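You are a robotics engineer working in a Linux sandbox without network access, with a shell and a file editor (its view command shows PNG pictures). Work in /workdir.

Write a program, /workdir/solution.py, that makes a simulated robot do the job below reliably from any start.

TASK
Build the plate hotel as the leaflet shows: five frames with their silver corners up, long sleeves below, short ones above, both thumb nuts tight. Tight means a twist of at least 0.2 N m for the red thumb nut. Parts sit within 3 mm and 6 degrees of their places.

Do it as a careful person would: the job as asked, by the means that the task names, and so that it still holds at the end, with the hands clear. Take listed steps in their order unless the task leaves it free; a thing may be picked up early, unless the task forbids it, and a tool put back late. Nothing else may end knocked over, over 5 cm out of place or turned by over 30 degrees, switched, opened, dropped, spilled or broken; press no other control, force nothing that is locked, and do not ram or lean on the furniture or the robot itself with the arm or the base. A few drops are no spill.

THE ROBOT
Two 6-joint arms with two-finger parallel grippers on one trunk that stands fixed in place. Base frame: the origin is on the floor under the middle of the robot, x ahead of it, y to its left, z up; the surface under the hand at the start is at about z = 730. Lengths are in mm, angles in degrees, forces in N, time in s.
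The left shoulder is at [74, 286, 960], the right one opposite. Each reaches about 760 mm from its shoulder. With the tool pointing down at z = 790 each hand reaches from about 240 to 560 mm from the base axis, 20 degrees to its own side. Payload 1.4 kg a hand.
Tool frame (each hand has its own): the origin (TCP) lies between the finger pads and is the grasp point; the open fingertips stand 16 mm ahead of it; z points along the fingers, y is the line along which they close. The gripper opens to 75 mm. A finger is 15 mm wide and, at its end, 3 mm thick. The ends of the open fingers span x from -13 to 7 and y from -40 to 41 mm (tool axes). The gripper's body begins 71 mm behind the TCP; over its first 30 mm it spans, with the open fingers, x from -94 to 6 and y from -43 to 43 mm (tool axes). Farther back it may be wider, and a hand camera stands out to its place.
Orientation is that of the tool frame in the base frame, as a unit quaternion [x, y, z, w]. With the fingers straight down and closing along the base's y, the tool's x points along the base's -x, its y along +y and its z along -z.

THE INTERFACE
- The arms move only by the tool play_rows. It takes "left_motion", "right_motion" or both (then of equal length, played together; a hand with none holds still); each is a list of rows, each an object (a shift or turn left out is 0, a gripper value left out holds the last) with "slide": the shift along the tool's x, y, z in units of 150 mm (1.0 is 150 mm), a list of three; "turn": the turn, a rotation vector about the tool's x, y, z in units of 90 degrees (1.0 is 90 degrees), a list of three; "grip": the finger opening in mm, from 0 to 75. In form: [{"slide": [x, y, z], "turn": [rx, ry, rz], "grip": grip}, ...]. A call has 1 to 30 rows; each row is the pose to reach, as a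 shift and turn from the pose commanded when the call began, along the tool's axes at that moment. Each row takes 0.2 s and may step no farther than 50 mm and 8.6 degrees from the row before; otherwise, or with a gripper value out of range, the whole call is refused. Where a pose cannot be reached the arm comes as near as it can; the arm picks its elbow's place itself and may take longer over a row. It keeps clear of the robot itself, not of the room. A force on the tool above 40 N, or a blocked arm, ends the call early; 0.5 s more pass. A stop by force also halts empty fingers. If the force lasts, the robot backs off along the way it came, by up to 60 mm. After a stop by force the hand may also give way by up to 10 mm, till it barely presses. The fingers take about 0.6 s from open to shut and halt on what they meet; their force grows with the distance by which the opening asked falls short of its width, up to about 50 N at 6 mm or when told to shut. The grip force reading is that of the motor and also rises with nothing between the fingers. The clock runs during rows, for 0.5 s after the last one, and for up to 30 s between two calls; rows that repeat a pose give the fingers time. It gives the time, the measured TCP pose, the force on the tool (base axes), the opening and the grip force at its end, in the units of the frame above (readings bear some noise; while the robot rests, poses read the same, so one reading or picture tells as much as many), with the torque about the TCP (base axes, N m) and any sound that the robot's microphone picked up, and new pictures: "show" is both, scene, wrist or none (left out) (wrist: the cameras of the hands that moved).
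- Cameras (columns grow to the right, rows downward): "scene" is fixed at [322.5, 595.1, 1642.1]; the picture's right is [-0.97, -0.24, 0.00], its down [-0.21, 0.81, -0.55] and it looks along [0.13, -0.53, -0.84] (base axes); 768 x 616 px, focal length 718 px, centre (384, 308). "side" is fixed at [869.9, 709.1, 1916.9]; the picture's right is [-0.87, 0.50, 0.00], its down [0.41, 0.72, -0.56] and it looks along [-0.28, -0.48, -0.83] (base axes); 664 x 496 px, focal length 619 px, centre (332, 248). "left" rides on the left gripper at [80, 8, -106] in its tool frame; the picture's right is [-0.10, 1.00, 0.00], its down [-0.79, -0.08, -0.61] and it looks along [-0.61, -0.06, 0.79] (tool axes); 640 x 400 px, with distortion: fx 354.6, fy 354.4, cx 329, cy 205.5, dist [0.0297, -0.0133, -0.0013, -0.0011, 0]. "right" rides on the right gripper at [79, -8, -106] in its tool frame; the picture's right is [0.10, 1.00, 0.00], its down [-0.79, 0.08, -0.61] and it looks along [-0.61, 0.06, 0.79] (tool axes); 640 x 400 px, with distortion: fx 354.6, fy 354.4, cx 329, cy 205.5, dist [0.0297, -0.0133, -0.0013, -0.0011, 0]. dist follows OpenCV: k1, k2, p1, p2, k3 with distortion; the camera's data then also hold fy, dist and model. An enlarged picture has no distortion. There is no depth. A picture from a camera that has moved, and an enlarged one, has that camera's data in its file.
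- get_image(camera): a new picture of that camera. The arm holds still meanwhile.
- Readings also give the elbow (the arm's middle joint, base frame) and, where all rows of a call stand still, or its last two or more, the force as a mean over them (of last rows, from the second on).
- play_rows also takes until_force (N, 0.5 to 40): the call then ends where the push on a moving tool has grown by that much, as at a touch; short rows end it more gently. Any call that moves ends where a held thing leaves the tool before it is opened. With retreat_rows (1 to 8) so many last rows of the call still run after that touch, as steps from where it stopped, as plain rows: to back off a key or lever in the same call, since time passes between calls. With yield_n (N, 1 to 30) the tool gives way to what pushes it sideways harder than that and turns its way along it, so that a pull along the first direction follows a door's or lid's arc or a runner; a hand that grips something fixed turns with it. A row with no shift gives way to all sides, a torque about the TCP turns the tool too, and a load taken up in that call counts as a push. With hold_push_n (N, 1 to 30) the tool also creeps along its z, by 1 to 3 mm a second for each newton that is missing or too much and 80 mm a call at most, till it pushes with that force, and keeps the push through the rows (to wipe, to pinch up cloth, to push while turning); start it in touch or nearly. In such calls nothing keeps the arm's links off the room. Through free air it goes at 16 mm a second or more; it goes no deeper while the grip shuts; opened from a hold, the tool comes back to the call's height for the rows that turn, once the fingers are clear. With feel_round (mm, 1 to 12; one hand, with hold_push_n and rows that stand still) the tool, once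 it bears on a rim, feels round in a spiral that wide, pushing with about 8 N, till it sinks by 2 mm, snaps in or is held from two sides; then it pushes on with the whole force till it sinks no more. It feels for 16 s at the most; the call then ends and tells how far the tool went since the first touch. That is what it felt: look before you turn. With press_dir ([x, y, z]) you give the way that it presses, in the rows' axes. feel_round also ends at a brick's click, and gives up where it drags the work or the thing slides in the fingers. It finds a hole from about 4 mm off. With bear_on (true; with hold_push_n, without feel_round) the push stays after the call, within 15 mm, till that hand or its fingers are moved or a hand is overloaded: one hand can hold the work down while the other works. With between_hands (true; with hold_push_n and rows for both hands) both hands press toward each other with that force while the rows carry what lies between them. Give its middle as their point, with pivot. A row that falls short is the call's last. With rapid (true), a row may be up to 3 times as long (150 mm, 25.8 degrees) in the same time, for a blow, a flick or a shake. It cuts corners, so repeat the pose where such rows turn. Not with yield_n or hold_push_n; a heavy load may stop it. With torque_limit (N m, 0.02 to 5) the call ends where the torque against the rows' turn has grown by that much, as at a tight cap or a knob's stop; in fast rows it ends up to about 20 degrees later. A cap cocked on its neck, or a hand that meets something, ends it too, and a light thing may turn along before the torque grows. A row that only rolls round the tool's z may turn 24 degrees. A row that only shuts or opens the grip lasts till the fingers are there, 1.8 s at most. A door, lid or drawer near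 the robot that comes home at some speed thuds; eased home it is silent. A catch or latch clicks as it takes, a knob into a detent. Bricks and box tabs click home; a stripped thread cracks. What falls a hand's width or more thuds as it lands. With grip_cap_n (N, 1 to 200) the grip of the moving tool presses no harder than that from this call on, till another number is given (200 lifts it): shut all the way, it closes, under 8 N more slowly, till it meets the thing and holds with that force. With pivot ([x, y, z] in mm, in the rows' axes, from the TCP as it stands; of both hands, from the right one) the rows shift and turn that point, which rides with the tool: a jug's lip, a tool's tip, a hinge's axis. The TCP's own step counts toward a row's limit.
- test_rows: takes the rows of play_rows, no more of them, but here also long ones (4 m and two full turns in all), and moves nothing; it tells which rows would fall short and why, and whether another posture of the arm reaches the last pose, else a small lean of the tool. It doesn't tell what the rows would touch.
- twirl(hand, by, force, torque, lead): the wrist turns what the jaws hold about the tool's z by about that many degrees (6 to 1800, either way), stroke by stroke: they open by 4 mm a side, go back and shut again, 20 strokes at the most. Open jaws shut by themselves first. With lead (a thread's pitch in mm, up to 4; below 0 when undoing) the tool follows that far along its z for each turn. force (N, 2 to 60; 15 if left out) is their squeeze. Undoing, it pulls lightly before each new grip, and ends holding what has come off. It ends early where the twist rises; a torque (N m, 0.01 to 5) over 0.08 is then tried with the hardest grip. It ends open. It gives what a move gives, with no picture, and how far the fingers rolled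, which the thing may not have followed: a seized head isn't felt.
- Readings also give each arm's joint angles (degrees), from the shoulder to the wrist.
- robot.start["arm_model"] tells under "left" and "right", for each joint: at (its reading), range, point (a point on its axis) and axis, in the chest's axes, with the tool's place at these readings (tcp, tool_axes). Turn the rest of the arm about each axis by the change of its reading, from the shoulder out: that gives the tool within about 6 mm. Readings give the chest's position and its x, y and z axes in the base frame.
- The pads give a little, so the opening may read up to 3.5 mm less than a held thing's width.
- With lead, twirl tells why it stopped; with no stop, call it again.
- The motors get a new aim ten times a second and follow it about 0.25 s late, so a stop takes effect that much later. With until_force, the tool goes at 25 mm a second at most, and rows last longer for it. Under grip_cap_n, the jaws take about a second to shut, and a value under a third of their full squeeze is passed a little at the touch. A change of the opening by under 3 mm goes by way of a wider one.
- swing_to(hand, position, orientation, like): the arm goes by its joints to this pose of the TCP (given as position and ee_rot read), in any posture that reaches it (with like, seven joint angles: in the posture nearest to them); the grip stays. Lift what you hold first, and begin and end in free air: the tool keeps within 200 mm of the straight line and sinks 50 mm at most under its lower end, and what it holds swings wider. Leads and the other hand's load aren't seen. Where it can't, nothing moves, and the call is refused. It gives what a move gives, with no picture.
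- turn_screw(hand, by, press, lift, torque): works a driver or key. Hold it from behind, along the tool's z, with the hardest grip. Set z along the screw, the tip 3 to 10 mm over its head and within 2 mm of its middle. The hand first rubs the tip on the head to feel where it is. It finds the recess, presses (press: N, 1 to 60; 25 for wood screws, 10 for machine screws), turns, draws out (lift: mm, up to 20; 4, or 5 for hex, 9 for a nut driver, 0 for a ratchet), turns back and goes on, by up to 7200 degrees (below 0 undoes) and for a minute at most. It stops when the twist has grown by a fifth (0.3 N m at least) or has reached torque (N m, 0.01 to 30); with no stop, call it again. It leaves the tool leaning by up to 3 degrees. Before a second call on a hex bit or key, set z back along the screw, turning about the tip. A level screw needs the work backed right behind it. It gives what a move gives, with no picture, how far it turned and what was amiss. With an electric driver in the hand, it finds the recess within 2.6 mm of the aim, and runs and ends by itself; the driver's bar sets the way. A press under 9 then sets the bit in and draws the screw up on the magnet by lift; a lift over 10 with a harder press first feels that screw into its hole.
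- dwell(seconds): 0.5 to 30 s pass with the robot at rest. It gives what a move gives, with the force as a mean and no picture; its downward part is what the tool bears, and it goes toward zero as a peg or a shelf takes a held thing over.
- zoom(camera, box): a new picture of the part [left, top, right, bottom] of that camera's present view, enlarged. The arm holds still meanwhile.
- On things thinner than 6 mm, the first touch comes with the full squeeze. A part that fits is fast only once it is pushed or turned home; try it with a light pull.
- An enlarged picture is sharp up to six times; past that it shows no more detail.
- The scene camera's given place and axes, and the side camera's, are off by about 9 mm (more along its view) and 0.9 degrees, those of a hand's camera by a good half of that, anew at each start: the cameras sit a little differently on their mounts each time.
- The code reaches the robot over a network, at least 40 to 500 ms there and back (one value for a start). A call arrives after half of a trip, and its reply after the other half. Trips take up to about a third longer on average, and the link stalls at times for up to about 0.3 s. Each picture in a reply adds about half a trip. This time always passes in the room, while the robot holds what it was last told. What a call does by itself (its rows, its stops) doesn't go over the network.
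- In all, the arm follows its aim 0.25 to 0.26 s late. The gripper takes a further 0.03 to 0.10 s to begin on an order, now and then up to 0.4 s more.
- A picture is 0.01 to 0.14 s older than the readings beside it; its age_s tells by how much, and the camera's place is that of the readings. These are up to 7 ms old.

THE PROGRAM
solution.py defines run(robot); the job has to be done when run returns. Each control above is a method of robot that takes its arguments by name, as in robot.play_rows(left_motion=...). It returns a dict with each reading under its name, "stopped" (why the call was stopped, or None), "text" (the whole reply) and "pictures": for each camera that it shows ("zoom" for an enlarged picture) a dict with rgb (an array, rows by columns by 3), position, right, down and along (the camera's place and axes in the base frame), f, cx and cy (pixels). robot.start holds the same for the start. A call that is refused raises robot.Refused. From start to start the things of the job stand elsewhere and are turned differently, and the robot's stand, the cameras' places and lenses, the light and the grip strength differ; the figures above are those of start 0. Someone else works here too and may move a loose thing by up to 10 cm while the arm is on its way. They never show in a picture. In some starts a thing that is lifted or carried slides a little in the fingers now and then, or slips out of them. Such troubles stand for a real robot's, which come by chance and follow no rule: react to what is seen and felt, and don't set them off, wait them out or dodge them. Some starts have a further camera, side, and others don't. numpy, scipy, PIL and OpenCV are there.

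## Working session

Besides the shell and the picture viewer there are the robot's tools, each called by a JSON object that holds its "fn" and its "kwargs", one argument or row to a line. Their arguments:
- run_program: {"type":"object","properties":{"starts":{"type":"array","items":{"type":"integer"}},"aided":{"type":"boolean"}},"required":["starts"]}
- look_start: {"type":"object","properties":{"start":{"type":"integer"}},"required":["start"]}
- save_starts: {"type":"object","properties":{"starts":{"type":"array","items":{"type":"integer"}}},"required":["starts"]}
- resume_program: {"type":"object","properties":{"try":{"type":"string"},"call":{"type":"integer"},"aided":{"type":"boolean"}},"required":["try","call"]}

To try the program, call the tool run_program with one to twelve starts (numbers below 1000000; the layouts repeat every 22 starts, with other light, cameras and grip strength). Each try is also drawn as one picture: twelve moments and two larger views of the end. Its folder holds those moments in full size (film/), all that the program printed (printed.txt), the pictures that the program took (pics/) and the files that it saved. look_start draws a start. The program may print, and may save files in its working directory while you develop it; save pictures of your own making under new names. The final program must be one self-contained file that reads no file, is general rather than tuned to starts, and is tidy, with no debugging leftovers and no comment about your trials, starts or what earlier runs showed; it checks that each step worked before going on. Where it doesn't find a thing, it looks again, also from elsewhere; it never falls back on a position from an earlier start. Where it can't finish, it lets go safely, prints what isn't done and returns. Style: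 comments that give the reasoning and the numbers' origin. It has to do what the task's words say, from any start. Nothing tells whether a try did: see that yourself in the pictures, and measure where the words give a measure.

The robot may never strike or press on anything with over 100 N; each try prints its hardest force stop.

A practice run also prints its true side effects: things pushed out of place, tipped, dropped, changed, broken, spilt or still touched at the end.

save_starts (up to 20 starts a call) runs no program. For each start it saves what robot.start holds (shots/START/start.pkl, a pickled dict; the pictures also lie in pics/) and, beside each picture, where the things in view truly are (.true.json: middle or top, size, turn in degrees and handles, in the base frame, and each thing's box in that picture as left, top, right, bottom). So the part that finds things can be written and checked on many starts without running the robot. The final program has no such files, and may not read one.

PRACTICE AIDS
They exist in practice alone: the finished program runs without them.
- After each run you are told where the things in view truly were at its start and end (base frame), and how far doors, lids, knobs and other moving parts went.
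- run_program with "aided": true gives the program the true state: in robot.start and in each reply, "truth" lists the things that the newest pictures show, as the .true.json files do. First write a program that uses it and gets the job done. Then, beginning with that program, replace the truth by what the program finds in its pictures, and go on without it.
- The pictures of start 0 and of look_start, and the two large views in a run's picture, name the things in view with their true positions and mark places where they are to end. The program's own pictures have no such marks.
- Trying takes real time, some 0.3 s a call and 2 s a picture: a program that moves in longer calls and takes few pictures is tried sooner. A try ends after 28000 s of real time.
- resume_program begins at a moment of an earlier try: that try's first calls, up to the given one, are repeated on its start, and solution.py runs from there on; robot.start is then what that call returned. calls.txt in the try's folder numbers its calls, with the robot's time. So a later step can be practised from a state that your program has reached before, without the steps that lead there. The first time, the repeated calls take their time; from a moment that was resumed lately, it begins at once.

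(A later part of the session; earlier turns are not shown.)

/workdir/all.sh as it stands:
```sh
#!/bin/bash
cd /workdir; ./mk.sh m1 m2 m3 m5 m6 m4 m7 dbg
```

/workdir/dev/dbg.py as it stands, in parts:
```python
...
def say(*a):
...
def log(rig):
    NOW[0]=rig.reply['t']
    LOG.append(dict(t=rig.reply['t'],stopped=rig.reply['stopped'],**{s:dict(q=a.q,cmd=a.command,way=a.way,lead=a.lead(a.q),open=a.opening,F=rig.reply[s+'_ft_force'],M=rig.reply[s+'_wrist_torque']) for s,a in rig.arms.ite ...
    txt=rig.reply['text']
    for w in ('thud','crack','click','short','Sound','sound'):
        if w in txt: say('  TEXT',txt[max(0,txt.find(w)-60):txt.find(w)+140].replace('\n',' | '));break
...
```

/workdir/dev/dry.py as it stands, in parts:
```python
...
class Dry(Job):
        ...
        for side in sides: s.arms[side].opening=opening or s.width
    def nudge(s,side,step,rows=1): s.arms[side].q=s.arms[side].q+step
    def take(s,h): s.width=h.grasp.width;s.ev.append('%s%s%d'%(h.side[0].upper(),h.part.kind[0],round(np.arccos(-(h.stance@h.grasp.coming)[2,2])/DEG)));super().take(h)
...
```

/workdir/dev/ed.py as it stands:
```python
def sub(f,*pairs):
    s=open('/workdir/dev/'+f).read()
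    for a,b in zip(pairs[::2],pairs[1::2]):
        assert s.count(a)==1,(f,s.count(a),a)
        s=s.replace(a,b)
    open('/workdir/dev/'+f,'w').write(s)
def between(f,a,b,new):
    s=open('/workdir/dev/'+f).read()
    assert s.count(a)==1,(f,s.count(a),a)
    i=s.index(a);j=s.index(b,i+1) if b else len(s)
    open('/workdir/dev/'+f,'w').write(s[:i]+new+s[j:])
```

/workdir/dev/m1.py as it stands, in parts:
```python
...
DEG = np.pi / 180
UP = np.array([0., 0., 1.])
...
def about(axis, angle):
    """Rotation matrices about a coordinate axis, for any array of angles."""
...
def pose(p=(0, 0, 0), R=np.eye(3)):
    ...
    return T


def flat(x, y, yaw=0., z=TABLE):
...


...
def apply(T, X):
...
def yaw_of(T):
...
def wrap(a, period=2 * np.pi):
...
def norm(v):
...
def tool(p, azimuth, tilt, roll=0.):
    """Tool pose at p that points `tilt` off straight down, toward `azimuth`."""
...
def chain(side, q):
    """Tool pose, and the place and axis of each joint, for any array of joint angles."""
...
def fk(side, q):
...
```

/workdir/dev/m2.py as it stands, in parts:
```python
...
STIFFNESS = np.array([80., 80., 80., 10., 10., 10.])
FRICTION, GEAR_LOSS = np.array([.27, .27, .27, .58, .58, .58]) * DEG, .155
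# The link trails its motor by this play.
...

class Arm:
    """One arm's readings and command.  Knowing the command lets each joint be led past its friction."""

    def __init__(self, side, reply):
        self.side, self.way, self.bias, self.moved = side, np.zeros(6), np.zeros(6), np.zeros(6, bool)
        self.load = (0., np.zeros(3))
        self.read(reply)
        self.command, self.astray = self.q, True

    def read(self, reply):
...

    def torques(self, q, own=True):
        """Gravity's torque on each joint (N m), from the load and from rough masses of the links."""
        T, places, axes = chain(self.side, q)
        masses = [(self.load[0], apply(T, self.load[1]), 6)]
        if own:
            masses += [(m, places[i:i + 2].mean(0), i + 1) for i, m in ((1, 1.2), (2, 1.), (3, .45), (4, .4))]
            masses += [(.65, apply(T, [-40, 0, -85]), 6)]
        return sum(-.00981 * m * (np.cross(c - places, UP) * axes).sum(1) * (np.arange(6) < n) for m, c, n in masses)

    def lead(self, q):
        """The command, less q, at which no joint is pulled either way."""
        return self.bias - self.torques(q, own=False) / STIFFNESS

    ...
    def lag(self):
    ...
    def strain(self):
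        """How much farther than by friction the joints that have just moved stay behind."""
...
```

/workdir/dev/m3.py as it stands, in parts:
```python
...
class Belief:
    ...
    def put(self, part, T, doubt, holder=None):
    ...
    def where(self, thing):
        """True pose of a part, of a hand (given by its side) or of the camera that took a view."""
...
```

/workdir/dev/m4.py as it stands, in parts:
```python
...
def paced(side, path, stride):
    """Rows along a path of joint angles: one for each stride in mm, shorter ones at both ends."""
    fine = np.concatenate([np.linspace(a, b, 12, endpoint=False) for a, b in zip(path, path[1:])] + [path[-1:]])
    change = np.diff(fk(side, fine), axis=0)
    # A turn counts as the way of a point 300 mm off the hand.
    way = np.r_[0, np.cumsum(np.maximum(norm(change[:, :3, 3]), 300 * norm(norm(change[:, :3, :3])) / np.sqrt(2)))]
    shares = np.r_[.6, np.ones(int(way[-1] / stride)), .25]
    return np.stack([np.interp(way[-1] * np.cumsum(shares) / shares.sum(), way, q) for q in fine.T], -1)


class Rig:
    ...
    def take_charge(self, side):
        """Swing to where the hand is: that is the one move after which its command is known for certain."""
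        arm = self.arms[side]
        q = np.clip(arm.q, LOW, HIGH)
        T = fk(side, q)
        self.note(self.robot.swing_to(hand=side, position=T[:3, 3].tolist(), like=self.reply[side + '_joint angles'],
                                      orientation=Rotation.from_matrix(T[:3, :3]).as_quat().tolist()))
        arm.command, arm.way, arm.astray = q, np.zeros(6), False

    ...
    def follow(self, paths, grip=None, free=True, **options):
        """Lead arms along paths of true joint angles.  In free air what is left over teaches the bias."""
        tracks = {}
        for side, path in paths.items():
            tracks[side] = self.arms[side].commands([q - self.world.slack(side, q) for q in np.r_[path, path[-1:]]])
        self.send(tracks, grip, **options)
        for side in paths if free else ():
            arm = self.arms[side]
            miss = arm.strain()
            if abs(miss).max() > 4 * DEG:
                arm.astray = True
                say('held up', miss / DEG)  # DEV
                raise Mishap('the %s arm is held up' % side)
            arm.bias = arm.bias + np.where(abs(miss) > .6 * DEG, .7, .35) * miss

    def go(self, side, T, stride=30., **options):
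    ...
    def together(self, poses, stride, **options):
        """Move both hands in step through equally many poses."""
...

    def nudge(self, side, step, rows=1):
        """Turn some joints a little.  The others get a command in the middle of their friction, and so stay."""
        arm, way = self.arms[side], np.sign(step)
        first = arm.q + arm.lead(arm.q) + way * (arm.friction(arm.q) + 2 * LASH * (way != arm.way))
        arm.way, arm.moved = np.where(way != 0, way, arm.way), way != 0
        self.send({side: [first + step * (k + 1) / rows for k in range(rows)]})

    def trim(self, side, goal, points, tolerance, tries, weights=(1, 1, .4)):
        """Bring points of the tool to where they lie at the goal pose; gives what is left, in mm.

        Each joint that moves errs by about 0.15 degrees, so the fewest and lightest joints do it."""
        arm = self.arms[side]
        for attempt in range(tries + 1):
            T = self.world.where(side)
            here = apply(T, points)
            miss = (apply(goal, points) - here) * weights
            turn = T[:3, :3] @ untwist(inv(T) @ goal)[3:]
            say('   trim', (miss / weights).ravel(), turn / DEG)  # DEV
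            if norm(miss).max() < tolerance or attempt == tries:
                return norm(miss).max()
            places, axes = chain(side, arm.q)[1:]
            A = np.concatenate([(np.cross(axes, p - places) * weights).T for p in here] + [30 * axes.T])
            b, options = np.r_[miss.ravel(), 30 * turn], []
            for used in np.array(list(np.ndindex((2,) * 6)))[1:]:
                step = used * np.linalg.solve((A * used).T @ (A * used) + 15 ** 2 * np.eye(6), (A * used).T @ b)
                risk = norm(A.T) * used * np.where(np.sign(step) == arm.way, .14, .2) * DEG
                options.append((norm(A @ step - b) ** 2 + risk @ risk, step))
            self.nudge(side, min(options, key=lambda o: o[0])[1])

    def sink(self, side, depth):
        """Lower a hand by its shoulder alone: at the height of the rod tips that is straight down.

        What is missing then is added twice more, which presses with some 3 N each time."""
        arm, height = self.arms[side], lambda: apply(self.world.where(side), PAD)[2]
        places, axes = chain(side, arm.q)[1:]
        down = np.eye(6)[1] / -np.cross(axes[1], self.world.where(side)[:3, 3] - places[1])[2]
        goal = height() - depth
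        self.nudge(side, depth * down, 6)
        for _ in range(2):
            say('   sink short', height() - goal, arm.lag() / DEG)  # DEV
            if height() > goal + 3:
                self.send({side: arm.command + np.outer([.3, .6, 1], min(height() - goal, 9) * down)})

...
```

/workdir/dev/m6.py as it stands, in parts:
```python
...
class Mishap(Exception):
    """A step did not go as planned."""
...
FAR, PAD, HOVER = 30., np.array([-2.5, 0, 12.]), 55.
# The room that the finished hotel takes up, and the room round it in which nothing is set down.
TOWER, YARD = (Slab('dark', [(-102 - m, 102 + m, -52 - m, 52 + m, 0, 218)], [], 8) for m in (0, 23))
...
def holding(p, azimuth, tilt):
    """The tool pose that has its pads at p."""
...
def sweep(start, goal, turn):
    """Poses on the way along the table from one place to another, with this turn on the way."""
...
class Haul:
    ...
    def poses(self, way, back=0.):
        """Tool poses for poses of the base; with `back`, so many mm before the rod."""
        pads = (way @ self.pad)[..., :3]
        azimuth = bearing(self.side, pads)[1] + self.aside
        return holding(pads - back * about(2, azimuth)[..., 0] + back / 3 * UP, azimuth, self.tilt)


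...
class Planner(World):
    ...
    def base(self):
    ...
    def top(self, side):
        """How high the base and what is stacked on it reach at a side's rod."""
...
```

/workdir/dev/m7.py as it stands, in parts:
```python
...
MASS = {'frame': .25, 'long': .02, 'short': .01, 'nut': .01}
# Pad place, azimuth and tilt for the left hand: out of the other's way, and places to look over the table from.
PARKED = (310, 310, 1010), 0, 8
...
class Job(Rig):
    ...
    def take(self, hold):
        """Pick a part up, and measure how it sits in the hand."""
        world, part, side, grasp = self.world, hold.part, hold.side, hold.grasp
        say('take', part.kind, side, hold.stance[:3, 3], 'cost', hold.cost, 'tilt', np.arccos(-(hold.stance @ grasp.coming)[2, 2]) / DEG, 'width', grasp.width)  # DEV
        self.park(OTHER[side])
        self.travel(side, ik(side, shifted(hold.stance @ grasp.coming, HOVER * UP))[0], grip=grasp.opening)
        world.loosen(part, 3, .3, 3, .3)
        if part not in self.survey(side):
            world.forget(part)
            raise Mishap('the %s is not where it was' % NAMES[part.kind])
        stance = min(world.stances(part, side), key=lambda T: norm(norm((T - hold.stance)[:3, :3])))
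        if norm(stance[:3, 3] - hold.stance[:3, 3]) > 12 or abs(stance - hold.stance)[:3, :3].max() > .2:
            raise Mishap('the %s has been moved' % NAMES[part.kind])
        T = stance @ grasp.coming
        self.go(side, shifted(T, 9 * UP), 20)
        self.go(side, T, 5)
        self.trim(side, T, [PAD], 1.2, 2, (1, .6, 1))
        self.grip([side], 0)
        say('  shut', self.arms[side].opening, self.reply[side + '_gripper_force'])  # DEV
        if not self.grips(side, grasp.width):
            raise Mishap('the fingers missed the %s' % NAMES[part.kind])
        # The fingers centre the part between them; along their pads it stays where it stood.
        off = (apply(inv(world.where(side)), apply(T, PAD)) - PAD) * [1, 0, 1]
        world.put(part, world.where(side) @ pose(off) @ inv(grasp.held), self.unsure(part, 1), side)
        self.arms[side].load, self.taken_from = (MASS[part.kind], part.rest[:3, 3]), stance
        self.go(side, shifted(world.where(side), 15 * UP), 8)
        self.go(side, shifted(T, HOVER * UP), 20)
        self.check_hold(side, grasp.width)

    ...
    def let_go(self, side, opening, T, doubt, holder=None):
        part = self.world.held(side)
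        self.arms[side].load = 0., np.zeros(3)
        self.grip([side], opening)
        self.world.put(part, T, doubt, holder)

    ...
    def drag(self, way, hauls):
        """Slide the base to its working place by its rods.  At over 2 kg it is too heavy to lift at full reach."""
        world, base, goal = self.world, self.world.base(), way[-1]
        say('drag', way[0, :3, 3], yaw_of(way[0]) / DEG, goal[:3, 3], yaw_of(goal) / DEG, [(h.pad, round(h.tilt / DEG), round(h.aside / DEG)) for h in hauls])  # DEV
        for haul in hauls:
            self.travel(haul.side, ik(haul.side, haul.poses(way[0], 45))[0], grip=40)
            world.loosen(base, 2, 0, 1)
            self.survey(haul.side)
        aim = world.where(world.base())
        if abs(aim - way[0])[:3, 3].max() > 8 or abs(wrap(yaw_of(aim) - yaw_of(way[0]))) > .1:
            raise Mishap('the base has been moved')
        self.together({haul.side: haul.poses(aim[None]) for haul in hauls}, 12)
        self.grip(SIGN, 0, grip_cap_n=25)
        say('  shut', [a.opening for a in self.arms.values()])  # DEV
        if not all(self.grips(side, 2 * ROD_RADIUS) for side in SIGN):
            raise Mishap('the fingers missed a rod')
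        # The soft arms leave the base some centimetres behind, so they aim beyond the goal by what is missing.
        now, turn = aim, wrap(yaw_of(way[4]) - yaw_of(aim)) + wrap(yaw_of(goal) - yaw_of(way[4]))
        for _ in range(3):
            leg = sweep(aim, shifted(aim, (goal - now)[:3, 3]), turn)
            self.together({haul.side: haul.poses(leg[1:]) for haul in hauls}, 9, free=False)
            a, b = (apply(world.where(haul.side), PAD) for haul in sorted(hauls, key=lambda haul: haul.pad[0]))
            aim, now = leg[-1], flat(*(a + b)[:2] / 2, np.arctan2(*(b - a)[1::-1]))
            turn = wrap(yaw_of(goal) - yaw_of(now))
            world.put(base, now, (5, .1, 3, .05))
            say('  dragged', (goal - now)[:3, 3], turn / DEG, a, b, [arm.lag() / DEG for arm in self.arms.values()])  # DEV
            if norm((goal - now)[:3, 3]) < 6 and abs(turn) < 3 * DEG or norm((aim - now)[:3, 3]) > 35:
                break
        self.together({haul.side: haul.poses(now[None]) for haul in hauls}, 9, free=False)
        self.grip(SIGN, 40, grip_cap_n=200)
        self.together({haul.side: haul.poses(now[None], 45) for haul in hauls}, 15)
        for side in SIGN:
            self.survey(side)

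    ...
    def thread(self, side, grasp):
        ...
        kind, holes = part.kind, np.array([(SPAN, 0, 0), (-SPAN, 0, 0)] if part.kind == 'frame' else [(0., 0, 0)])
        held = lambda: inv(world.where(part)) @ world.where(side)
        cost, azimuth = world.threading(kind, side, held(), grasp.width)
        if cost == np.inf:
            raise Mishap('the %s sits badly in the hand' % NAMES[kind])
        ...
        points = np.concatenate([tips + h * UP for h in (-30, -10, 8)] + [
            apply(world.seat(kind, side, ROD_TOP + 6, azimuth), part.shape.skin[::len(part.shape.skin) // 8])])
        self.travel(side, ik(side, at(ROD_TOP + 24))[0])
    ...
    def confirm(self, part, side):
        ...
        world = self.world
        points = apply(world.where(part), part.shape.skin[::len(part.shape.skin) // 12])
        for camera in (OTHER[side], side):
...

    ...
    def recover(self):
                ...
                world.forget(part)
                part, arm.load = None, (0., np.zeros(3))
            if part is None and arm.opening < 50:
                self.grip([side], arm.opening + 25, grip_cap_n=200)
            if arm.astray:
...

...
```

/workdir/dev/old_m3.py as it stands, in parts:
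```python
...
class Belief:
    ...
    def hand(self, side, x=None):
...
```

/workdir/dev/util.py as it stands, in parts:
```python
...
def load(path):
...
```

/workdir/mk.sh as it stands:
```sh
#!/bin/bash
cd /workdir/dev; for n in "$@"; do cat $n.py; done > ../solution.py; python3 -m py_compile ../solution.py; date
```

```bash
cd /workdir/dev; cat > /tmp/p3.py <<'EOF'
import sys;sys.path.insert(0,'/workdir/dev')
from ed import *
sub('m2.py','''FRICTION, GEAR_LOSS = np.array([.27, .27, .27, .58, .58, .58]) * DEG, .155''','''FRICTION, GEAR_LOSS = np.repeat([.27, .57], 3) * DEG, np.repeat([.155, .06], 3)''',
'''        self.load = (0., np.zeros(3))
''','''        self.load = NO_LOAD
''','''class Arm:
''','''# A load is a force (N, in the room's axes) on a point of the tool.
NO_LOAD, GRAVITY = (np.zeros(3), np.zeros(3)), -9.81 * UP


class Arm:
''')
between('m2.py','    def torques(','    def lead(','''    def torques(self, q, own=True):
        """The torque on each joint (N m), from the load and from rough masses of the links."""
        T, places, axes = chain(self.side, q)
        forces = [(self.load[0], apply(T, self.load[1]), 6)]
        if own:
            forces += [(m * GRAVITY, places[i:i + 2].mean(0), i + 1) for i, m in ((1, 1.2), (2, 1.), (3, .45), (4, .4))]
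            forces += [(.65 * GRAVITY, apply(T, [-40, 0, -85]), 6)]
        return sum((np.cross(p - places, F) * axes).sum(1) * (np.arange(6) < n) for F, p, n in forces) / 1000

''')
sub('m4.py','''    change = np.diff(fk(side, fine), axis=0)
    # A turn counts as the way of a point 300 mm off the hand.
    way = np.r_[0, np.cumsum(np.maximum(norm(change[:, :3, 3]), 300 * norm(norm(change[:, :3, :3])) / np.sqrt(2)))]
    shares = np.r_[.6, np.ones(int(way[-1] / stride)), .25]
''','''    change = np.diff(fk(side, fine), axis=0)
    # A turn of the hand or of a joint counts as the way of a point 250 mm off its axis.
    turn = np.maximum(norm(norm(change[:, :3, :3])) / np.sqrt(2), abs(np.diff(fine, axis=0)).max(1))
    way = np.r_[0, np.cumsum(np.maximum(norm(change[:, :3, 3]), 250 * turn))]
    shares = np.r_[.6, np.ones(int(way[-1] / stride)), .45, .15]
''',
'''            miss = arm.strain()
            if abs(miss).max() > 4 * DEG:
                arm.astray = True
                say('held up', miss / DEG)  # DEV
                raise Mishap('the %s arm is held up' % side)
            arm.bias = arm.bias + np.where(abs(miss) > .6 * DEG, .7, .35) * miss
''','''            if abs(arm.strain()).max() > 4 * DEG:
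                arm.astray = True
                say('held up', arm.strain() / DEG)  # DEV
                raise Mishap('the %s arm is held up' % side)
''','''In free air what is left over teaches the bias."""''','''In free air they have to arrive."""''',
'''    def nudge(self, side, step, rows=1):''','''    def nudge(self, side, step):''',
'''        arm, way = self.arms[side], np.sign(step)
''','''        arm, way, rows = self.arms[side], np.sign(step), 1 + int(abs(step).max() / (.35 * DEG))
''',"self.nudge(side, depth * down, 6)","self.nudge(side, depth * down)",
'''        arm = self.arms[side]
        for attempt in range(tries + 1):''','''        arm, owed = self.arms[side], np.zeros(6)
        for attempt in range(tries + 1):''',
'''            self.nudge(side, min(options, key=lambda o: o[0])[1])
''','''            # A joint that stuck gets the last step on top.
            step, before = min(options, key=lambda o: o[0])[1], arm.q
            step = step + owed * (owed * step > 0)
            self.nudge(side, step)
            owed = step * (abs(arm.q - before) < .3 * abs(step))
''')
sub('m2.py','''self.side, self.way, self.bias, self.moved = side, np.zeros(6), np.zeros(6), np.zeros(6, bool)
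        self.load = NO_LOAD
''','''self.side, self.way, self.moved, self.load = side, np.zeros(6), np.zeros(6, bool), NO_LOAD
''',"return self.bias - self.torques(q, own=False) / STIFFNESS","return -self.torques(q, own=False) / STIFFNESS")
sub('m7.py',"(MASS[part.kind], part.rest[:3, 3]), stance","(MASS[part.kind] * GRAVITY, part.rest[:3, 3]), stance",
"        self.arms[side].load = 0., np.zeros(3)\n","        self.arms[side].load = NO_LOAD\n",
'''                part, arm.load = None, (0., np.zeros(3))
            if part is None and arm.opening < 50:
''','''                part = None
            if part is None:
                arm.load = NO_LOAD
            if part is None and arm.opening < 50:
''',"part.shape.skin[::len(part.shape.skin) // 12]","part.shape.skin[::len(part.shape.skin) // 8]")
between('m7.py',"        # The soft arms leave the base","        self.together({haul.side: haul.poses(now[None]) for haul in hauls}, 9",'''        # The arms are soft, so each is led by the force that its rod takes, and each leg starts from where they got to.
        for goal in way[[2, 4, 6, 8, 8]]:
            turn = wrap(yaw_of(goal) - yaw_of(now))
            moves = [((goal - now) @ haul.pad)[:3] for haul in hauls]
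            if norm(moves).max() > 7:
                for haul, move in zip(hauls, moves):
                    self.arms[haul.side].load = -DRAG * move / norm(moves).max(), PAD
                self.together({haul.side: haul.poses(sweep(now, goal, turn)[1:]) for haul in hauls}, 9, free=False)
                a, b = (apply(world.where(haul.side), PALM) for haul in sorted(hauls, key=lambda haul: haul.pad[0]))
                now = flat(*(a + b)[:2] / 2, np.arctan2(*(b - a)[1::-1]))
                world.put(base, now, (5, .1, 3, .05))
                say('  dragged', (goal - now)[:3, 3], wrap(yaw_of(goal) - yaw_of(now)) / DEG, a, b)  # DEV
        for arm in self.arms.values():
            arm.load = NO_LOAD
''')
sub('m7.py','''        world, base, goal = self.world, self.world.base(), way[-1]
        say('drag', way[0, :3, 3], yaw_of(way[0]) / DEG, goal[:3, 3], yaw_of(goal) / DEG,''','''        world, base = self.world, self.world.base()
        say('drag', way[0, :3, 3], yaw_of(way[0]) / DEG, way[-1, :3, 3], yaw_of(way[-1]) / DEG,''',
'''        aim = world.where(world.base())
        if abs(aim - way[0])[:3, 3].max() > 8 or abs(wrap(yaw_of(aim) - yaw_of(way[0]))) > .1:''','''        now = world.where(world.base())
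        if abs(now - way[0])[:3, 3].max() > 8 or abs(wrap(yaw_of(now) - yaw_of(way[0]))) > .1:''',"haul.poses(aim[None])","haul.poses(now[None])",
"grip_cap_n=25","grip_cap_n=30",
"# Pad place, azimuth","# The force in N with which each hand has to pull for the base to slide, from how far the arms lag.\nDRAG = 4.5\n# Pad place, azimuth")
sub('m6.py','''        return holding(pads - back * about(2, azimuth)[..., 0] + back / 3 * UP, azimuth, self.tilt)
''','''        return tool(pads - back * about(2, azimuth)[..., 0] + back / 3 * UP, azimuth, self.tilt) @ pose(-PALM)
''','''# The room that the finished''','''# A rod would roll out from between the very tips, so it is held farther in.
PALM = np.array([-7., 0, 4.])
# The room that the finished''')
sub('dbg.py',"open=a.opening,","open=a.opening,load=a.load,moved=a.moved,")
sub('dry.py',"def nudge(s,side,step,rows=1)","def nudge(s,side,step)")
EOF
python3 /tmp/p3.py; export OMP_NUM_THREADS=1; (python3 dry.py 0 3 4 19  > /tmp/a.txt 2>&1 &  python3 dry.py 12 21 15 16 > /tmp/b.txt 2>&1; wait); cat /tmp/a.txt /tmp/b.txt | cut -c1-330
```

```text
0 OK 908s cpu29 (Rf34) (Ll10) BASE524,0,90@90,90 Lf40 Rl38 Ll38 Lf40 Rl38 Ll0 Rf40 Ls38 Rs38 Lf40 Rs38 Ls38 (Rf45) Rf40 Rn38 Ln38
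3 FAIL At 0 s: there is no clear way for the right arm. 418s cpu25 Lf40 Rl38 Ll38 Rf34 Rl38 Ll38 Lf40 Rs38 Ls38 (Rf40) Lf40 Rs38 Ls38 (Rf50)
4 OK 1001s cpu33 (Lf34) BASE575,120,-72@90,90 (Rs54) (Rl58) BASE575,0,-89@90,90 Lf40 Ll38 Rl38 Lf40 Rl38 Ll38 Rf40 Rs38 Ls38 Lf40 Rs38 Ls50 (Rf50) Rf40 Rn44 (Rn38) Ln44
19 OK 871s cpu24 BASE554,-30,90@90,90 Lf40 Rl38 Ll38 Lf40 Rl38 Ll38 Rf40 Rs38 Ls38 Lf40 Rs44 Ls38 Rf45 Rn38 Ln44
12 OK 899s cpu28 (Rl38) BASE554,30,-108@90,90 Lf40 Ll44 Rl38 Lf40 Rl38 Ll38 Lf40 Rs38 Ls38 Rf40 Ls0 Rs38 Rf40 Rn38 Ln38
21 FAIL At 0 s: a long sleeve cannot be fetched. 193s cpu15 Lf34 Ll38 Rl38 (Rs38) Rf34 Ll33
15 OK 883s cpu29 BASE554,0,90@90,90 Lf40 Rl38 Ll38 Lf40 Rl38 Ll38 Rf40 Ls38 Rs38 Lf40 Rs38 Ls38 (Rf50) Rf40 Rn38 Ln38
16 OK 890s cpu26 BASE555,-30,89@90,90 Rf40 Ll44 Rl38 Lf40 Rl38 Ll38 Lf40 Ls38 Rs38 Lf40 Rs38 Ls38 (Rf40) Rf40 Rn38 Ln50
```

```bash
cd /workdir; ./all.sh
```

```text
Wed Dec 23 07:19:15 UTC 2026
```

{"fn": "run_program", "kwargs": {
  "starts": [9,19,2],
  "aided": true
}}

```text
start 9: the program ran to its end; ended at 1162 s after 629 calls; force stops 0; side effects: none; picture: runs/019_start9/film.png
truly, at the start (base frame, mm): hotel base middle [454.0, 6.0, 837.0], turned -90.0 degrees; plate frame middle [539.0, 243.0, 739.0], turned -85.0 degrees; long sleeve middle [552.0, -61.0, 750.0], turned 6.0 degrees; long sleeve middle [315.0, 80.0, 756.0], turned 40.0 degrees; plate frame middle [688.0, -276.0, 739.0], turned 72.0 degrees; long sleeve middle [582.0, 18.0, 750.0], turned 32.0 degrees; long sleeve middle [323.0, -147.0, 750.0], turned -149.0 degrees; plate frame middle [405.0, 304.0, 739.0], turned -86.0 degrees; short sleeve middle [367.0, -21.0, 742.0], turned -81.0 degrees; short sleeve middle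 [228.0, 103.0, 742.0], turned 135.0 degrees; plate frame middle [405.0, -220.0, 739.0], turned -89.0 degrees; short sleeve middle [259.0, -235.0, 742.0], turned 166.0 degrees; short sleeve middle [597.0, -61.0, 742.0], turned -68.0 degrees; plate frame middle [278.0, 267.0, 739.0], turned -85.0 degrees; red thumb nut middle [590.0, -124.0, 738.0], turned 159.0 degrees; red thumb nut middle [312.0, -202.0, 738.0], turned -153.0 degrees
truly, at the end (base frame, mm): hotel base middle [454.0, 6.0, 837.0], turned -90.0 degrees; plate frame middle [454.0, 6.0, 857.0], turned -90.0 degrees; long sleeve middle [454.0, 90.0, 828.0], turned -64.0 degrees; long sleeve middle [454.0, 91.0, 776.0], turned 48.0 degrees; plate frame middle [455.0, 7.0, 893.0], turned 90.0 degrees; long sleeve middle [455.0, -77.0, 828.0], turned -4.0 degrees; long sleeve middle [454.0, -77.0, 776.0], turned -164.0 degrees; plate frame middle [454.0, 7.0, 805.0], turned -90.0 degrees; short sleeve middle [454.0, 90.0, 908.0], turned -108.0 degrees; short sleeve middle [454.0, 91.0, 872.0], turned 140.0 degrees; plate frame middle [455.0, 7.0, 753.0], turned -90.0 degrees; short sleeve middle [455.0, -77.0, 908.0], turned 102.0 degrees; short sleeve middle [455.0, -77.0, 872.0], turned -77.0 degrees; plate frame middle [455.0, 7.0, 929.0], turned -90.0 degrees; red thumb nut middle [455.0, -78.0, 940.0], turned 138.0 degrees; red thumb nut middle [349.0, -121.0, 738.0], turned -169.0 degrees
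At 75 s: a move was stopped: stopped in row 6 (right hand): the held thing left the tool; the commanded pose is now the measured one.
At 526 s: the fingers missed the short sleeve.
At 540 s: the short sleeve is not where it was.
At 1133 s: a move was stopped: stopped in row 22 (right hand): the held thing left the tool; the commanded pose is now the measured one.
At 1162 s: a move was stopped: stopped in row 12 (left hand): the held thing left the tool; the commanded pose is now the measured one.
stack 14 tight set() t 1161.8

start 19: the program ran to its end; ended at 1073 s after 653 calls; force stops 0; side effects: hotel shelf0 is still touched; picture: runs/019_start19/film.png
truly, at the start (base frame, mm): hotel base middle [590.0, -37.0, 837.0], turned 176.0 degrees; plate frame middle [631.0, 167.0, 739.0], turned -84.0 degrees; long sleeve middle [593.0, -174.0, 750.0], turned 124.0 degrees; long sleeve middle [333.0, -14.0, 750.0], turned 63.0 degrees; plate frame middle [745.0, -332.0, 739.0], turned 58.0 degrees; long sleeve middle [333.0, -223.0, 750.0], turned -126.0 degrees; long sleeve middle [323.0, -181.0, 750.0], turned -91.0 degrees; plate frame middle [508.0, 216.0, 739.0], turned -91.0 degrees; short sleeve middle [408.0, -96.0, 748.0], turned -65.0 degrees; short sleeve middle [688.0, -163.0, 742.0], turned 31.0 degrees; plate frame middle [566.0, -332.0, 739.0], turned -76.0 degrees; short sleeve middle [335.0, -103.0, 742.0], turned 152.0 degrees; short sleeve middle [399.0, -422.0, 742.0], turned 78.0 degrees; plate frame middle [377.0, 165.0, 739.0], turned -99.0 degrees; red thumb nut middle [425.0, -223.0, 738.0], turned -103.0 degrees; red thumb nut middle [380.0, -331.0, 738.0], turned -155.0 degrees
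truly, at the end (base frame, mm): hotel base middle [552.0, -34.0, 837.0], turned 96.0 degrees; plate frame middle [561.0, -35.0, 972.0], turned -84.0 degrees; long sleeve middle [560.0, -118.0, 776.0], turned 128.0 degrees; long sleeve middle [543.0, 49.0, 776.0], turned 85.0 degrees; plate frame middle [745.0, -332.0, 739.0], turned 58.0 degrees; long sleeve middle [560.0, -118.0, 828.0], turned -150.0 degrees; long sleeve middle [543.0, 50.0, 828.0], turned -47.0 degrees; plate frame middle [552.0, -34.0, 857.0], turned -84.0 degrees; short sleeve middle [408.0, -96.0, 748.0], turned -65.0 degrees; short sleeve middle [688.0, -163.0, 742.0], turned 31.0 degrees; plate frame middle [551.0, -34.0, 805.0], turned -84.0 degrees; short sleeve middle [544.0, 49.0, 872.0], turned -179.0 degrees; short sleeve middle [560.0, -117.0, 872.0], turned 119.0 degrees; plate frame middle [552.0, -34.0, 753.0], turned -84.0 degrees; red thumb nut middle [380.0, -331.0, 738.0], turned -155.0 degrees; leaflet middle [857.0, 80.0, 863.0], turned -95.0 degrees
truly, parts that move: spray bottle trigger turns from 0 (shut) to 20 (open) degrees: -0 at the start, -0 to -0 on the way, -0 at the end
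At 308 s: a move was stopped: stopped in row 9 (right hand): the held thing left the tool; the commanded pose is now the measured one.
At 332 s: a move was stopped: stopped in row 5 (right hand): the held thing left the tool; the commanded pose is now the measured one.
At 518 s: the fingers missed the frame.
At 692 s: the frame does not go on its rod.
At 1073 s: the frame does not go on its rod.
stack 9 tight set() t 1072.9

start 2: the program crashed; ended at 1343 s after 729 calls; force stops 0; side effects: none; picture: runs/019_start2/film.png
truly, at the start (base frame, mm): hotel base middle [523.0, 40.0, 837.0], turned -87.0 degrees; plate frame middle [661.0, 323.0, 739.0], turned -94.0 degrees; long sleeve middle [416.0, -181.0, 750.0], turned 7.0 degrees; long sleeve middle [388.0, -136.0, 750.0], turned 177.0 degrees; plate frame middle [605.0, -234.0, 739.0], turned 82.0 degrees; long sleeve middle [677.0, -5.0, 750.0], turned 51.0 degrees; long sleeve middle [370.0, -182.0, 750.0], turned 132.0 degrees; plate frame middle [533.0, 345.0, 739.0], turned 89.0 degrees; short sleeve middle [434.0, -29.0, 748.0], turned 52.0 degrees; short sleeve middle [413.0, 51.0, 748.0], turned -85.0 degrees; plate frame middle [427.0, -317.0, 739.0], turned 48.0 degrees; short sleeve middle [623.0, 124.0, 742.0], turned 51.0 degrees; short sleeve middle [678.0, 59.0, 742.0], turned 77.0 degrees; plate frame middle [385.0, 305.0, 739.0], turned -115.0 degrees; red thumb nut middle [437.0, -130.0, 738.0], turned 146.0 degrees; red thumb nut middle [301.0, -4.0, 738.0], turned -161.0 degrees
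truly, at the end (base frame, mm): hotel base middle [524.0, 41.0, 837.0], turned -86.0 degrees; plate frame middle [524.0, 41.0, 929.0], turned -86.0 degrees; long sleeve middle [529.0, -43.0, 776.0], turned 15.0 degrees; long sleeve middle [519.0, 125.0, 828.0], turned -150.0 degrees; plate frame middle [524.0, 41.0, 893.0], turned 94.0 degrees; long sleeve middle [518.0, 125.0, 776.0], turned 128.0 degrees; long sleeve middle [530.0, -43.0, 828.0], turned 134.0 degrees; plate frame middle [524.0, 41.0, 805.0], turned 94.0 degrees; short sleeve middle [530.0, -43.0, 908.0], turned 31.0 degrees; short sleeve middle [519.0, 125.0, 908.0], turned -75.0 degrees; plate frame middle [524.0, 41.0, 857.0], turned 94.0 degrees; short sleeve middle [519.0, 125.0, 872.0], turned 43.0 degrees; short sleeve middle [530.0, -43.0, 872.0], turned 90.0 degrees; plate frame middle [524.0, 41.0, 753.0], turned -86.0 degrees; red thumb nut middle [529.0, -43.0, 941.0], turned -36.0 degrees; red thumb nut middle [519.0, 125.0, 940.0], turned -134.0 degrees
At 724 s: the right arm is held up.
At 740 s: the right arm is held up.
At 756 s: the right arm is held up.
At 1338 s: a move was stopped: stopped in row 5 (right hand): the held thing left the tool; the commanded pose is now the measured one.
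stack 15 tight {'left'} t 1343.0
Traceback (most recent call last):
  File "solution.py", line 1876, in run
    job.build()
    ~~~~~~~~~^^
  File "solution.py", line 1863, in build
    self.step()
    ~~~~~~~~~^^
  File "solution.py", line 1810, in step
    kind = ORDER[len(world.stack())]
           ~~~~~^^^^^^^^^^^^^^^^^^^^
IndexError: list index out of range
```

```bash
cd /workdir
echo "== 2"; grep -n "turned\|MISHAP\|held up\|take nut\|sunk\|CONFIRMED" runs/019_start2/say.txt | cut -c1-210 | tail -62
```

```text
== 2
80: 191.4   sunk 3.09 [-0.19  4.27  0.76 -0.28 -1.14 -0.17]
103: 207.5   sunk 15.17 [-0.    1.41 -0.28  0.19 -0.09 -0.05]
134: 253.7   sunk 10.23 [ 0.04  1.46  0.09 -0.03  0.11 -0.02]
156: 296.2   sunk 12.46 [ 0.03  1.19 -0.2   0.28  0.05  0.07]
200: 356.3   sunk 13.49 [-0.01  1.63 -0.41  0.38 -0.13 -0.02]
229: 402.4   sunk 10.74 [ 0.04  1.55 -0.15  0.26  0.04  0.01]
262: 451.1   sunk 13.9 [-0.05  1.01 -0.24  0.21 -0.08 -0.08]
293: 505.4   sunk 2.5 [ 0.1   4.36  0.28  0.1   0.25 -0.13]
306: 517.0   sunk 20.39 [-0.04  1.71 -0.11  0.17 -0.25 -0.03]
326: 559.4   sunk 13.3 [ 0.08  1.07 -0.2   0.19 -0.01  0.03]
349: 601.2   sunk 11.47 [-0.1   1.49 -0.13  0.03 -0.1  -0.09]
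383: 655.8   sunk 3.11 [ 0.05  3.89  0.81 -0.24  0.22 -0.18]
400: 664.8   sunk 8.49 [-0.06  1.72  0.18 -0.18 -0.   -0.07]
419: 703.2   sunk 13.02 [ 0.04  1.12 -0.15  0.13 -0.14  0.02]
426: 723.6 held up [ 0.68  4.05  0.55  3.75 -2.13  0.  ]
427: 723.6 MISHAP the right arm is held up
432: 740.5 held up [ 0.79  4.07 -0.05  3.64 -1.79 -0.14]
433: 740.5 MISHAP the right arm is held up
438: 756.3 held up [ 0.91  3.68  0.27  4.59 -1.75 -0.07]
439: 756.3 MISHAP the right arm is held up
461: 795.5   sunk 10.86 [ 0.    1.46 -0.19  0.42 -0.44  0.  ]
495: 846.8   sunk 21.48 [ 0.01  2.42  0.25 -0.36  0.55  0.38]
500: 853.3 take nut left [294.11  -1.74 730.6 ] cost 2.08 tilt 38.0 width 27.2
516: 885.3   sunk 5.25 [-0.03  1.57 -0.14  0.02  0.02  0.09]
517: 905.8   turned 225.0 26.4 17.2 [ 0.   -0.91  1.52 -0.82 -0.37  0.86] [ 3.1  -0.33 -1.2  -0.85 -0.19  0.46] [0.06, 0.2, 0.07]
518: 919.2   turned 375.0 26.6 16.4 [ 0.07 -1.2   1.76 -0.91 -0.21  0.96] [ 3.2  -0.18 -2.68 -1.04 -0.02  0.48] [0.09, 0.19, 0.06]
519: 932.6   turned 525.0 26.4 16.8 [ 0.07 -0.76  0.96 -0.34 -0.36  0.95] [ 3.7  -0.38 -2.46 -0.85 -0.19  0.46] [0.1, 0.19, 0.06]
520: 946.4   turned 675.0 26.4 16.2 [ 0.1  -0.57  0.5   0.03 -0.26  1.01] [ 3.66 -0.36 -3.07 -0.78 -0.11  0.48] [0.07, 0.06, 0.09]
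521: 960.0   turned 825.0 26.4 16.6 [ 0.03 -0.79  1.31 -0.63 -0.27  0.91] [ 3.06 -0.22 -1.25 -0.78 -0.11  0.48] [0.08, 0.11, 0.05]
522: 973.5   turned 975.0 26.4 16.6 [ 0.03 -0.66  0.97 -0.41 -0.27  0.92] [ 3.08 -0.43 -1.72 -0.78 -0.11  0.48] [0.09, 0.21, 0.07]
523: 986.9   turned 1125.0 26.4 16.4 [ 0.1  -0.94  1.28 -0.58 -0.11  1.02] [ 3.19 -0.37 -2.8  -0.96  0.07  0.51] [0.1, 0.21, 0.09]
524:1000.5   turned 1275.0 26.6 16.5 [ 0.13 -0.85  1.28 -0.57 -0.02  1.08] [ 3.15 -0.35 -2.21 -0.89  0.15  0.53] [0.09, 0.16, 0.06]
525:1014.0   turned 1425.0 26.4 15.9 [-0.01 -0.46  0.71 -0.21 -0.33  1.1 ] [ 2.92 -0.42 -1.17 -0.75 -0.18  0.66] [0.1, 0.23, 0.08]
526:1027.5   turned 1575.0 26.2 16.6 [-0.03 -0.42  0.69 -0.21 -0.18  1.25] [ 2.27 -0.49 -1.17 -0.81 -0.03  0.81] [0.1, 0.23, 0.07]
527:1041.2   turned 1725.0 26.4 16.3 [ 0.04 -1.14  1.83 -1.1  -0.06  0.9 ] [ 2.48 -0.49 -2.   -1.04  0.14  0.48] [0.04, 0.22, 0.07]
528:1055.1   turned 1875.0 26.4 16.6 [-0.02 -0.77  1.29 -0.74 -0.37  0.84] [ 2.93 -0.58 -1.06 -0.85 -0.19  0.46] [0.08, 0.2, 0.07]
529:1068.7   turned 2025.0 26.4 17.4 [ 0.06 -0.82  1.28 -0.65 -0.03  0.99] [ 2.57 -0.43 -2.   -0.89  0.14  0.53] [0.08, 0.16, 0.08]
530:1082.5   turned 2175.0 26.2 16.5 [ 0.02 -0.67  1.14 -0.59 -0.18  1.16] [ 2.67 -0.71 -1.19 -0.94 -0.01  0.69] [0.1, 0.2, 0.17]
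531:1096.0   turned 2325.0 26.4 17.0 [ 0.33 -1.44  2.58 -1.29 -0.7   1.48] [ 6.97 -0.21 -0.18 -1.22 -0.52  0.59] [0.05, 0.07, 0.29]
532:1109.6   turned 2475.0 26.4 16.3 [ 0.01 -0.35  0.62 -0.02 -0.64  1.47] [ 4.15 -0.38 -0.25 -0.82 -0.52  0.9 ] [0.07, 0.11, 0.27]
533:1123.0   turned 2625.0 26.4 17.5 [ 0.23 -1.1   1.88 -0.88 -0.95  1.33] [ 6.91 -0.5  -0.25 -1.11 -0.78  0.54] [0.07, 0.05, 0.26]
536:1129.0 take nut right [ 432.84 -126.31  729.95] cost 2.06 tilt 38.0 width 27.2
552:1161.5   sunk 4.3 [ 0.02  1.87  0.35 -0.35 -0.11 -0.16]
553:1181.6   turned 180.04 26.4 16.9 [ 0.1   0.63 -1.56  1.45  0.07  1.17] [ 3.26 -0.96 -2.48 -0.18  0.07  0.61] [-0.14, 0.1, 0.05]
554:1193.8   turned 300.04 26.9 16.2 [ 0.08 -0.15 -0.41  0.61  0.15  0.98] [ 2.71 -0.97 -4.42 -0.47  0.32  0.52] [-0.15, 0.16, 0.05]
555:1206.3   turned 420.04 26.4 16.6 [ 0.07  0.1  -0.52  0.74 -0.13  1.07] [ 3.5  -1.13 -2.22 -0.37 -0.02  0.52] [-0.13, 0.15, 0.09]
556:1218.7   turned 540.04 26.4 16.8 [ 0.17 -0.37 -0.36  0.5   0.57  1.1 ] [ 2.13 -1.27 -6.69 -0.64  0.8   0.64] [-0.13, 0.16, 0.04]
557:1230.7   turned 660.04 26.6 16.5 [ 0.13  0.15 -0.66  0.88 -0.05  0.9 ] [ 3.86 -1.   -2.51 -0.19  0.02  0.34] [-0.12, 0.14, 0.08]
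558:1242.7   turned 780.04 26.4 17.9 [ 0.08 -0.19  0.05  0.29  0.22  1.01] [ 2.56 -0.92 -2.76 -0.36  0.35  0.55] [-0.17, 0.19, 0.04]
559:1255.0   turned 900.04 26.4 17.8 [ 0.07 -0.05 -0.27  0.66 -0.26  0.84] [ 4.04 -0.84 -2.24 -0.26 -0.15  0.29] [-0.17, 0.13, 0.05]
560:1267.4   turned 1020.04 26.6 16.6 [ 0.26 -0.46  0.06  0.32  0.55  0.6 ] [ 3.1  -0.88 -5.52 -0.2   0.73  0.15] [0.01, 0.13, 0.07]
561:1279.6   turned 1140.04 26.4 16.6 [ 0.04 -0.07 -0.12  0.49 -0.14  1.04] [ 3.34 -0.9  -1.93 -0.37 -0.02  0.52] [-0.14, 0.19, 0.09]
562:1292.1   turned 1260.04 26.4 17.4 [ 0.06  0.12 -0.68  0.93 -0.22  0.98] [ 3.8  -0.88 -2.7  -0.3  -0.12  0.42] [-0.13, 0.13, 0.07]
563:1304.3   turned 1380.04 26.6 16.7 [ 0.09 -0.04 -0.36  0.66 -0.14  0.84] [ 3.73 -1.03 -2.81 -0.3  -0.01  0.31] [-0.17, 0.15, 0.11]
564:1316.6   turned 1500.04 26.4 17.3 [ 0.   -0.79  0.95 -0.21 -0.38  0.81] [ 3.68 -0.92 -3.16 -0.64 -0.1   0.31] [-0.12, 0.13, 0.05]
565:1328.9   turned 1620.04 26.4 16.4 [ 0.16 -0.55  0.66 -0.05  0.16  0.95] [ 3.41 -1.05 -3.05 -0.43  0.33  0.41] [-0.08, 0.16, 0.08]
566:1337.6 MISHAP a move was stopped: stopped in row 5 (right hand): the held thing left the tool; the commanded pose is now the measured one
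```

```bash
cd /workdir; echo "== 9"; sed -n '/take nut/,$p' runs/019_start9/say.txt | grep -v "trim\|pic" | cut -c1-200 | awk 'NR<14 || NR>22'
```

```text
== 9
 876.1 take nut right [ 592.97 -136.37  729.37] cost 3.31 tilt 38.0 width 27.2
 891.1   shut 25.6 56.9
 910.1   sure True left 0.72 moved 3.71
 912.1    sink short 3.97 [ 0.08  1.55  0.02  0.18  0.27 -0.42]
 913.4    sink short 3.75 [-0.02  2.02  0.09  0.11  0.1  -0.49]
 914.8   sunk 3.41 [-0.    2.54  0.06  0.14  0.11 -0.48]
 937.8   turned 225.13 26.3 17.1 [-0.15 -0.15  0.38  0.26  0.04  0.98] [ 0.08  1.6  -0.65 -0.19  0.19  0.77] [-0.11, 0.13, 0.04]
 952.0   turned 375.13 26.5 17.6 [-0.2   0.11 -0.02  0.55  0.15  0.88] [-0.6   1.59 -0.63  0.05  0.29  0.74] [-0.09, 0.17, 0.08]
 966.0   turned 525.13 26.7 17.4 [-0.07 -0.02  0.11  0.62  0.14  1.19] [ 0.47  1.79 -1.02 -0.1   0.27  0.85] [-0.09, 0.18, 0.06]
 979.9   turned 675.13 26.5 17.1 [-0.16  0.03 -0.19  0.79  0.14  1.07] [-0.23  1.63 -1.99 -0.1   0.27  0.85] [-0.1, 0.14, 0.08]
 994.0   turned 825.13 26.3 17.0 [-0.07 -0.22  0.43  0.24  0.44  0.97] [-0.43  1.66 -1.51 -0.18  0.58  0.7 ] [-0.05, 0.16, 0.06]
1008.1   turned 975.13 26.5 16.6 [-0.2  -0.23  0.39  0.29  0.16  1.08] [-0.6   1.8  -1.36 -0.28  0.31  0.89] [-0.06, 0.15, 0.09]
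1021.7   turned 1125.13 26.6 17.5 [-0.03 -0.45  0.84 -0.16  0.46  1.08] [-0.23  1.37 -1.48 -0.47  0.62  0.75] [-0.05, 0.18, 0.05]
1139.0 take nut left [ 312.66 -207.45  729.94] cost 2.25 tilt 38.0 width 27.2
1154.3   shut 26.0 57.0
1161.8   TEXT , 0.0], [-0.0001, 1.0, 0.0001], [0.0, -0.0001, 1.0]] | heard: thud | stopped in row 12 (left hand): the held thing left the tool; the commanded pose is now the measured one
1161.8 MISHAP a move was stopped: stopped in row 12 (left hand): the held thing left the tool; the commanded pose is now the measured one
1161.8 END cpu 69.38
```

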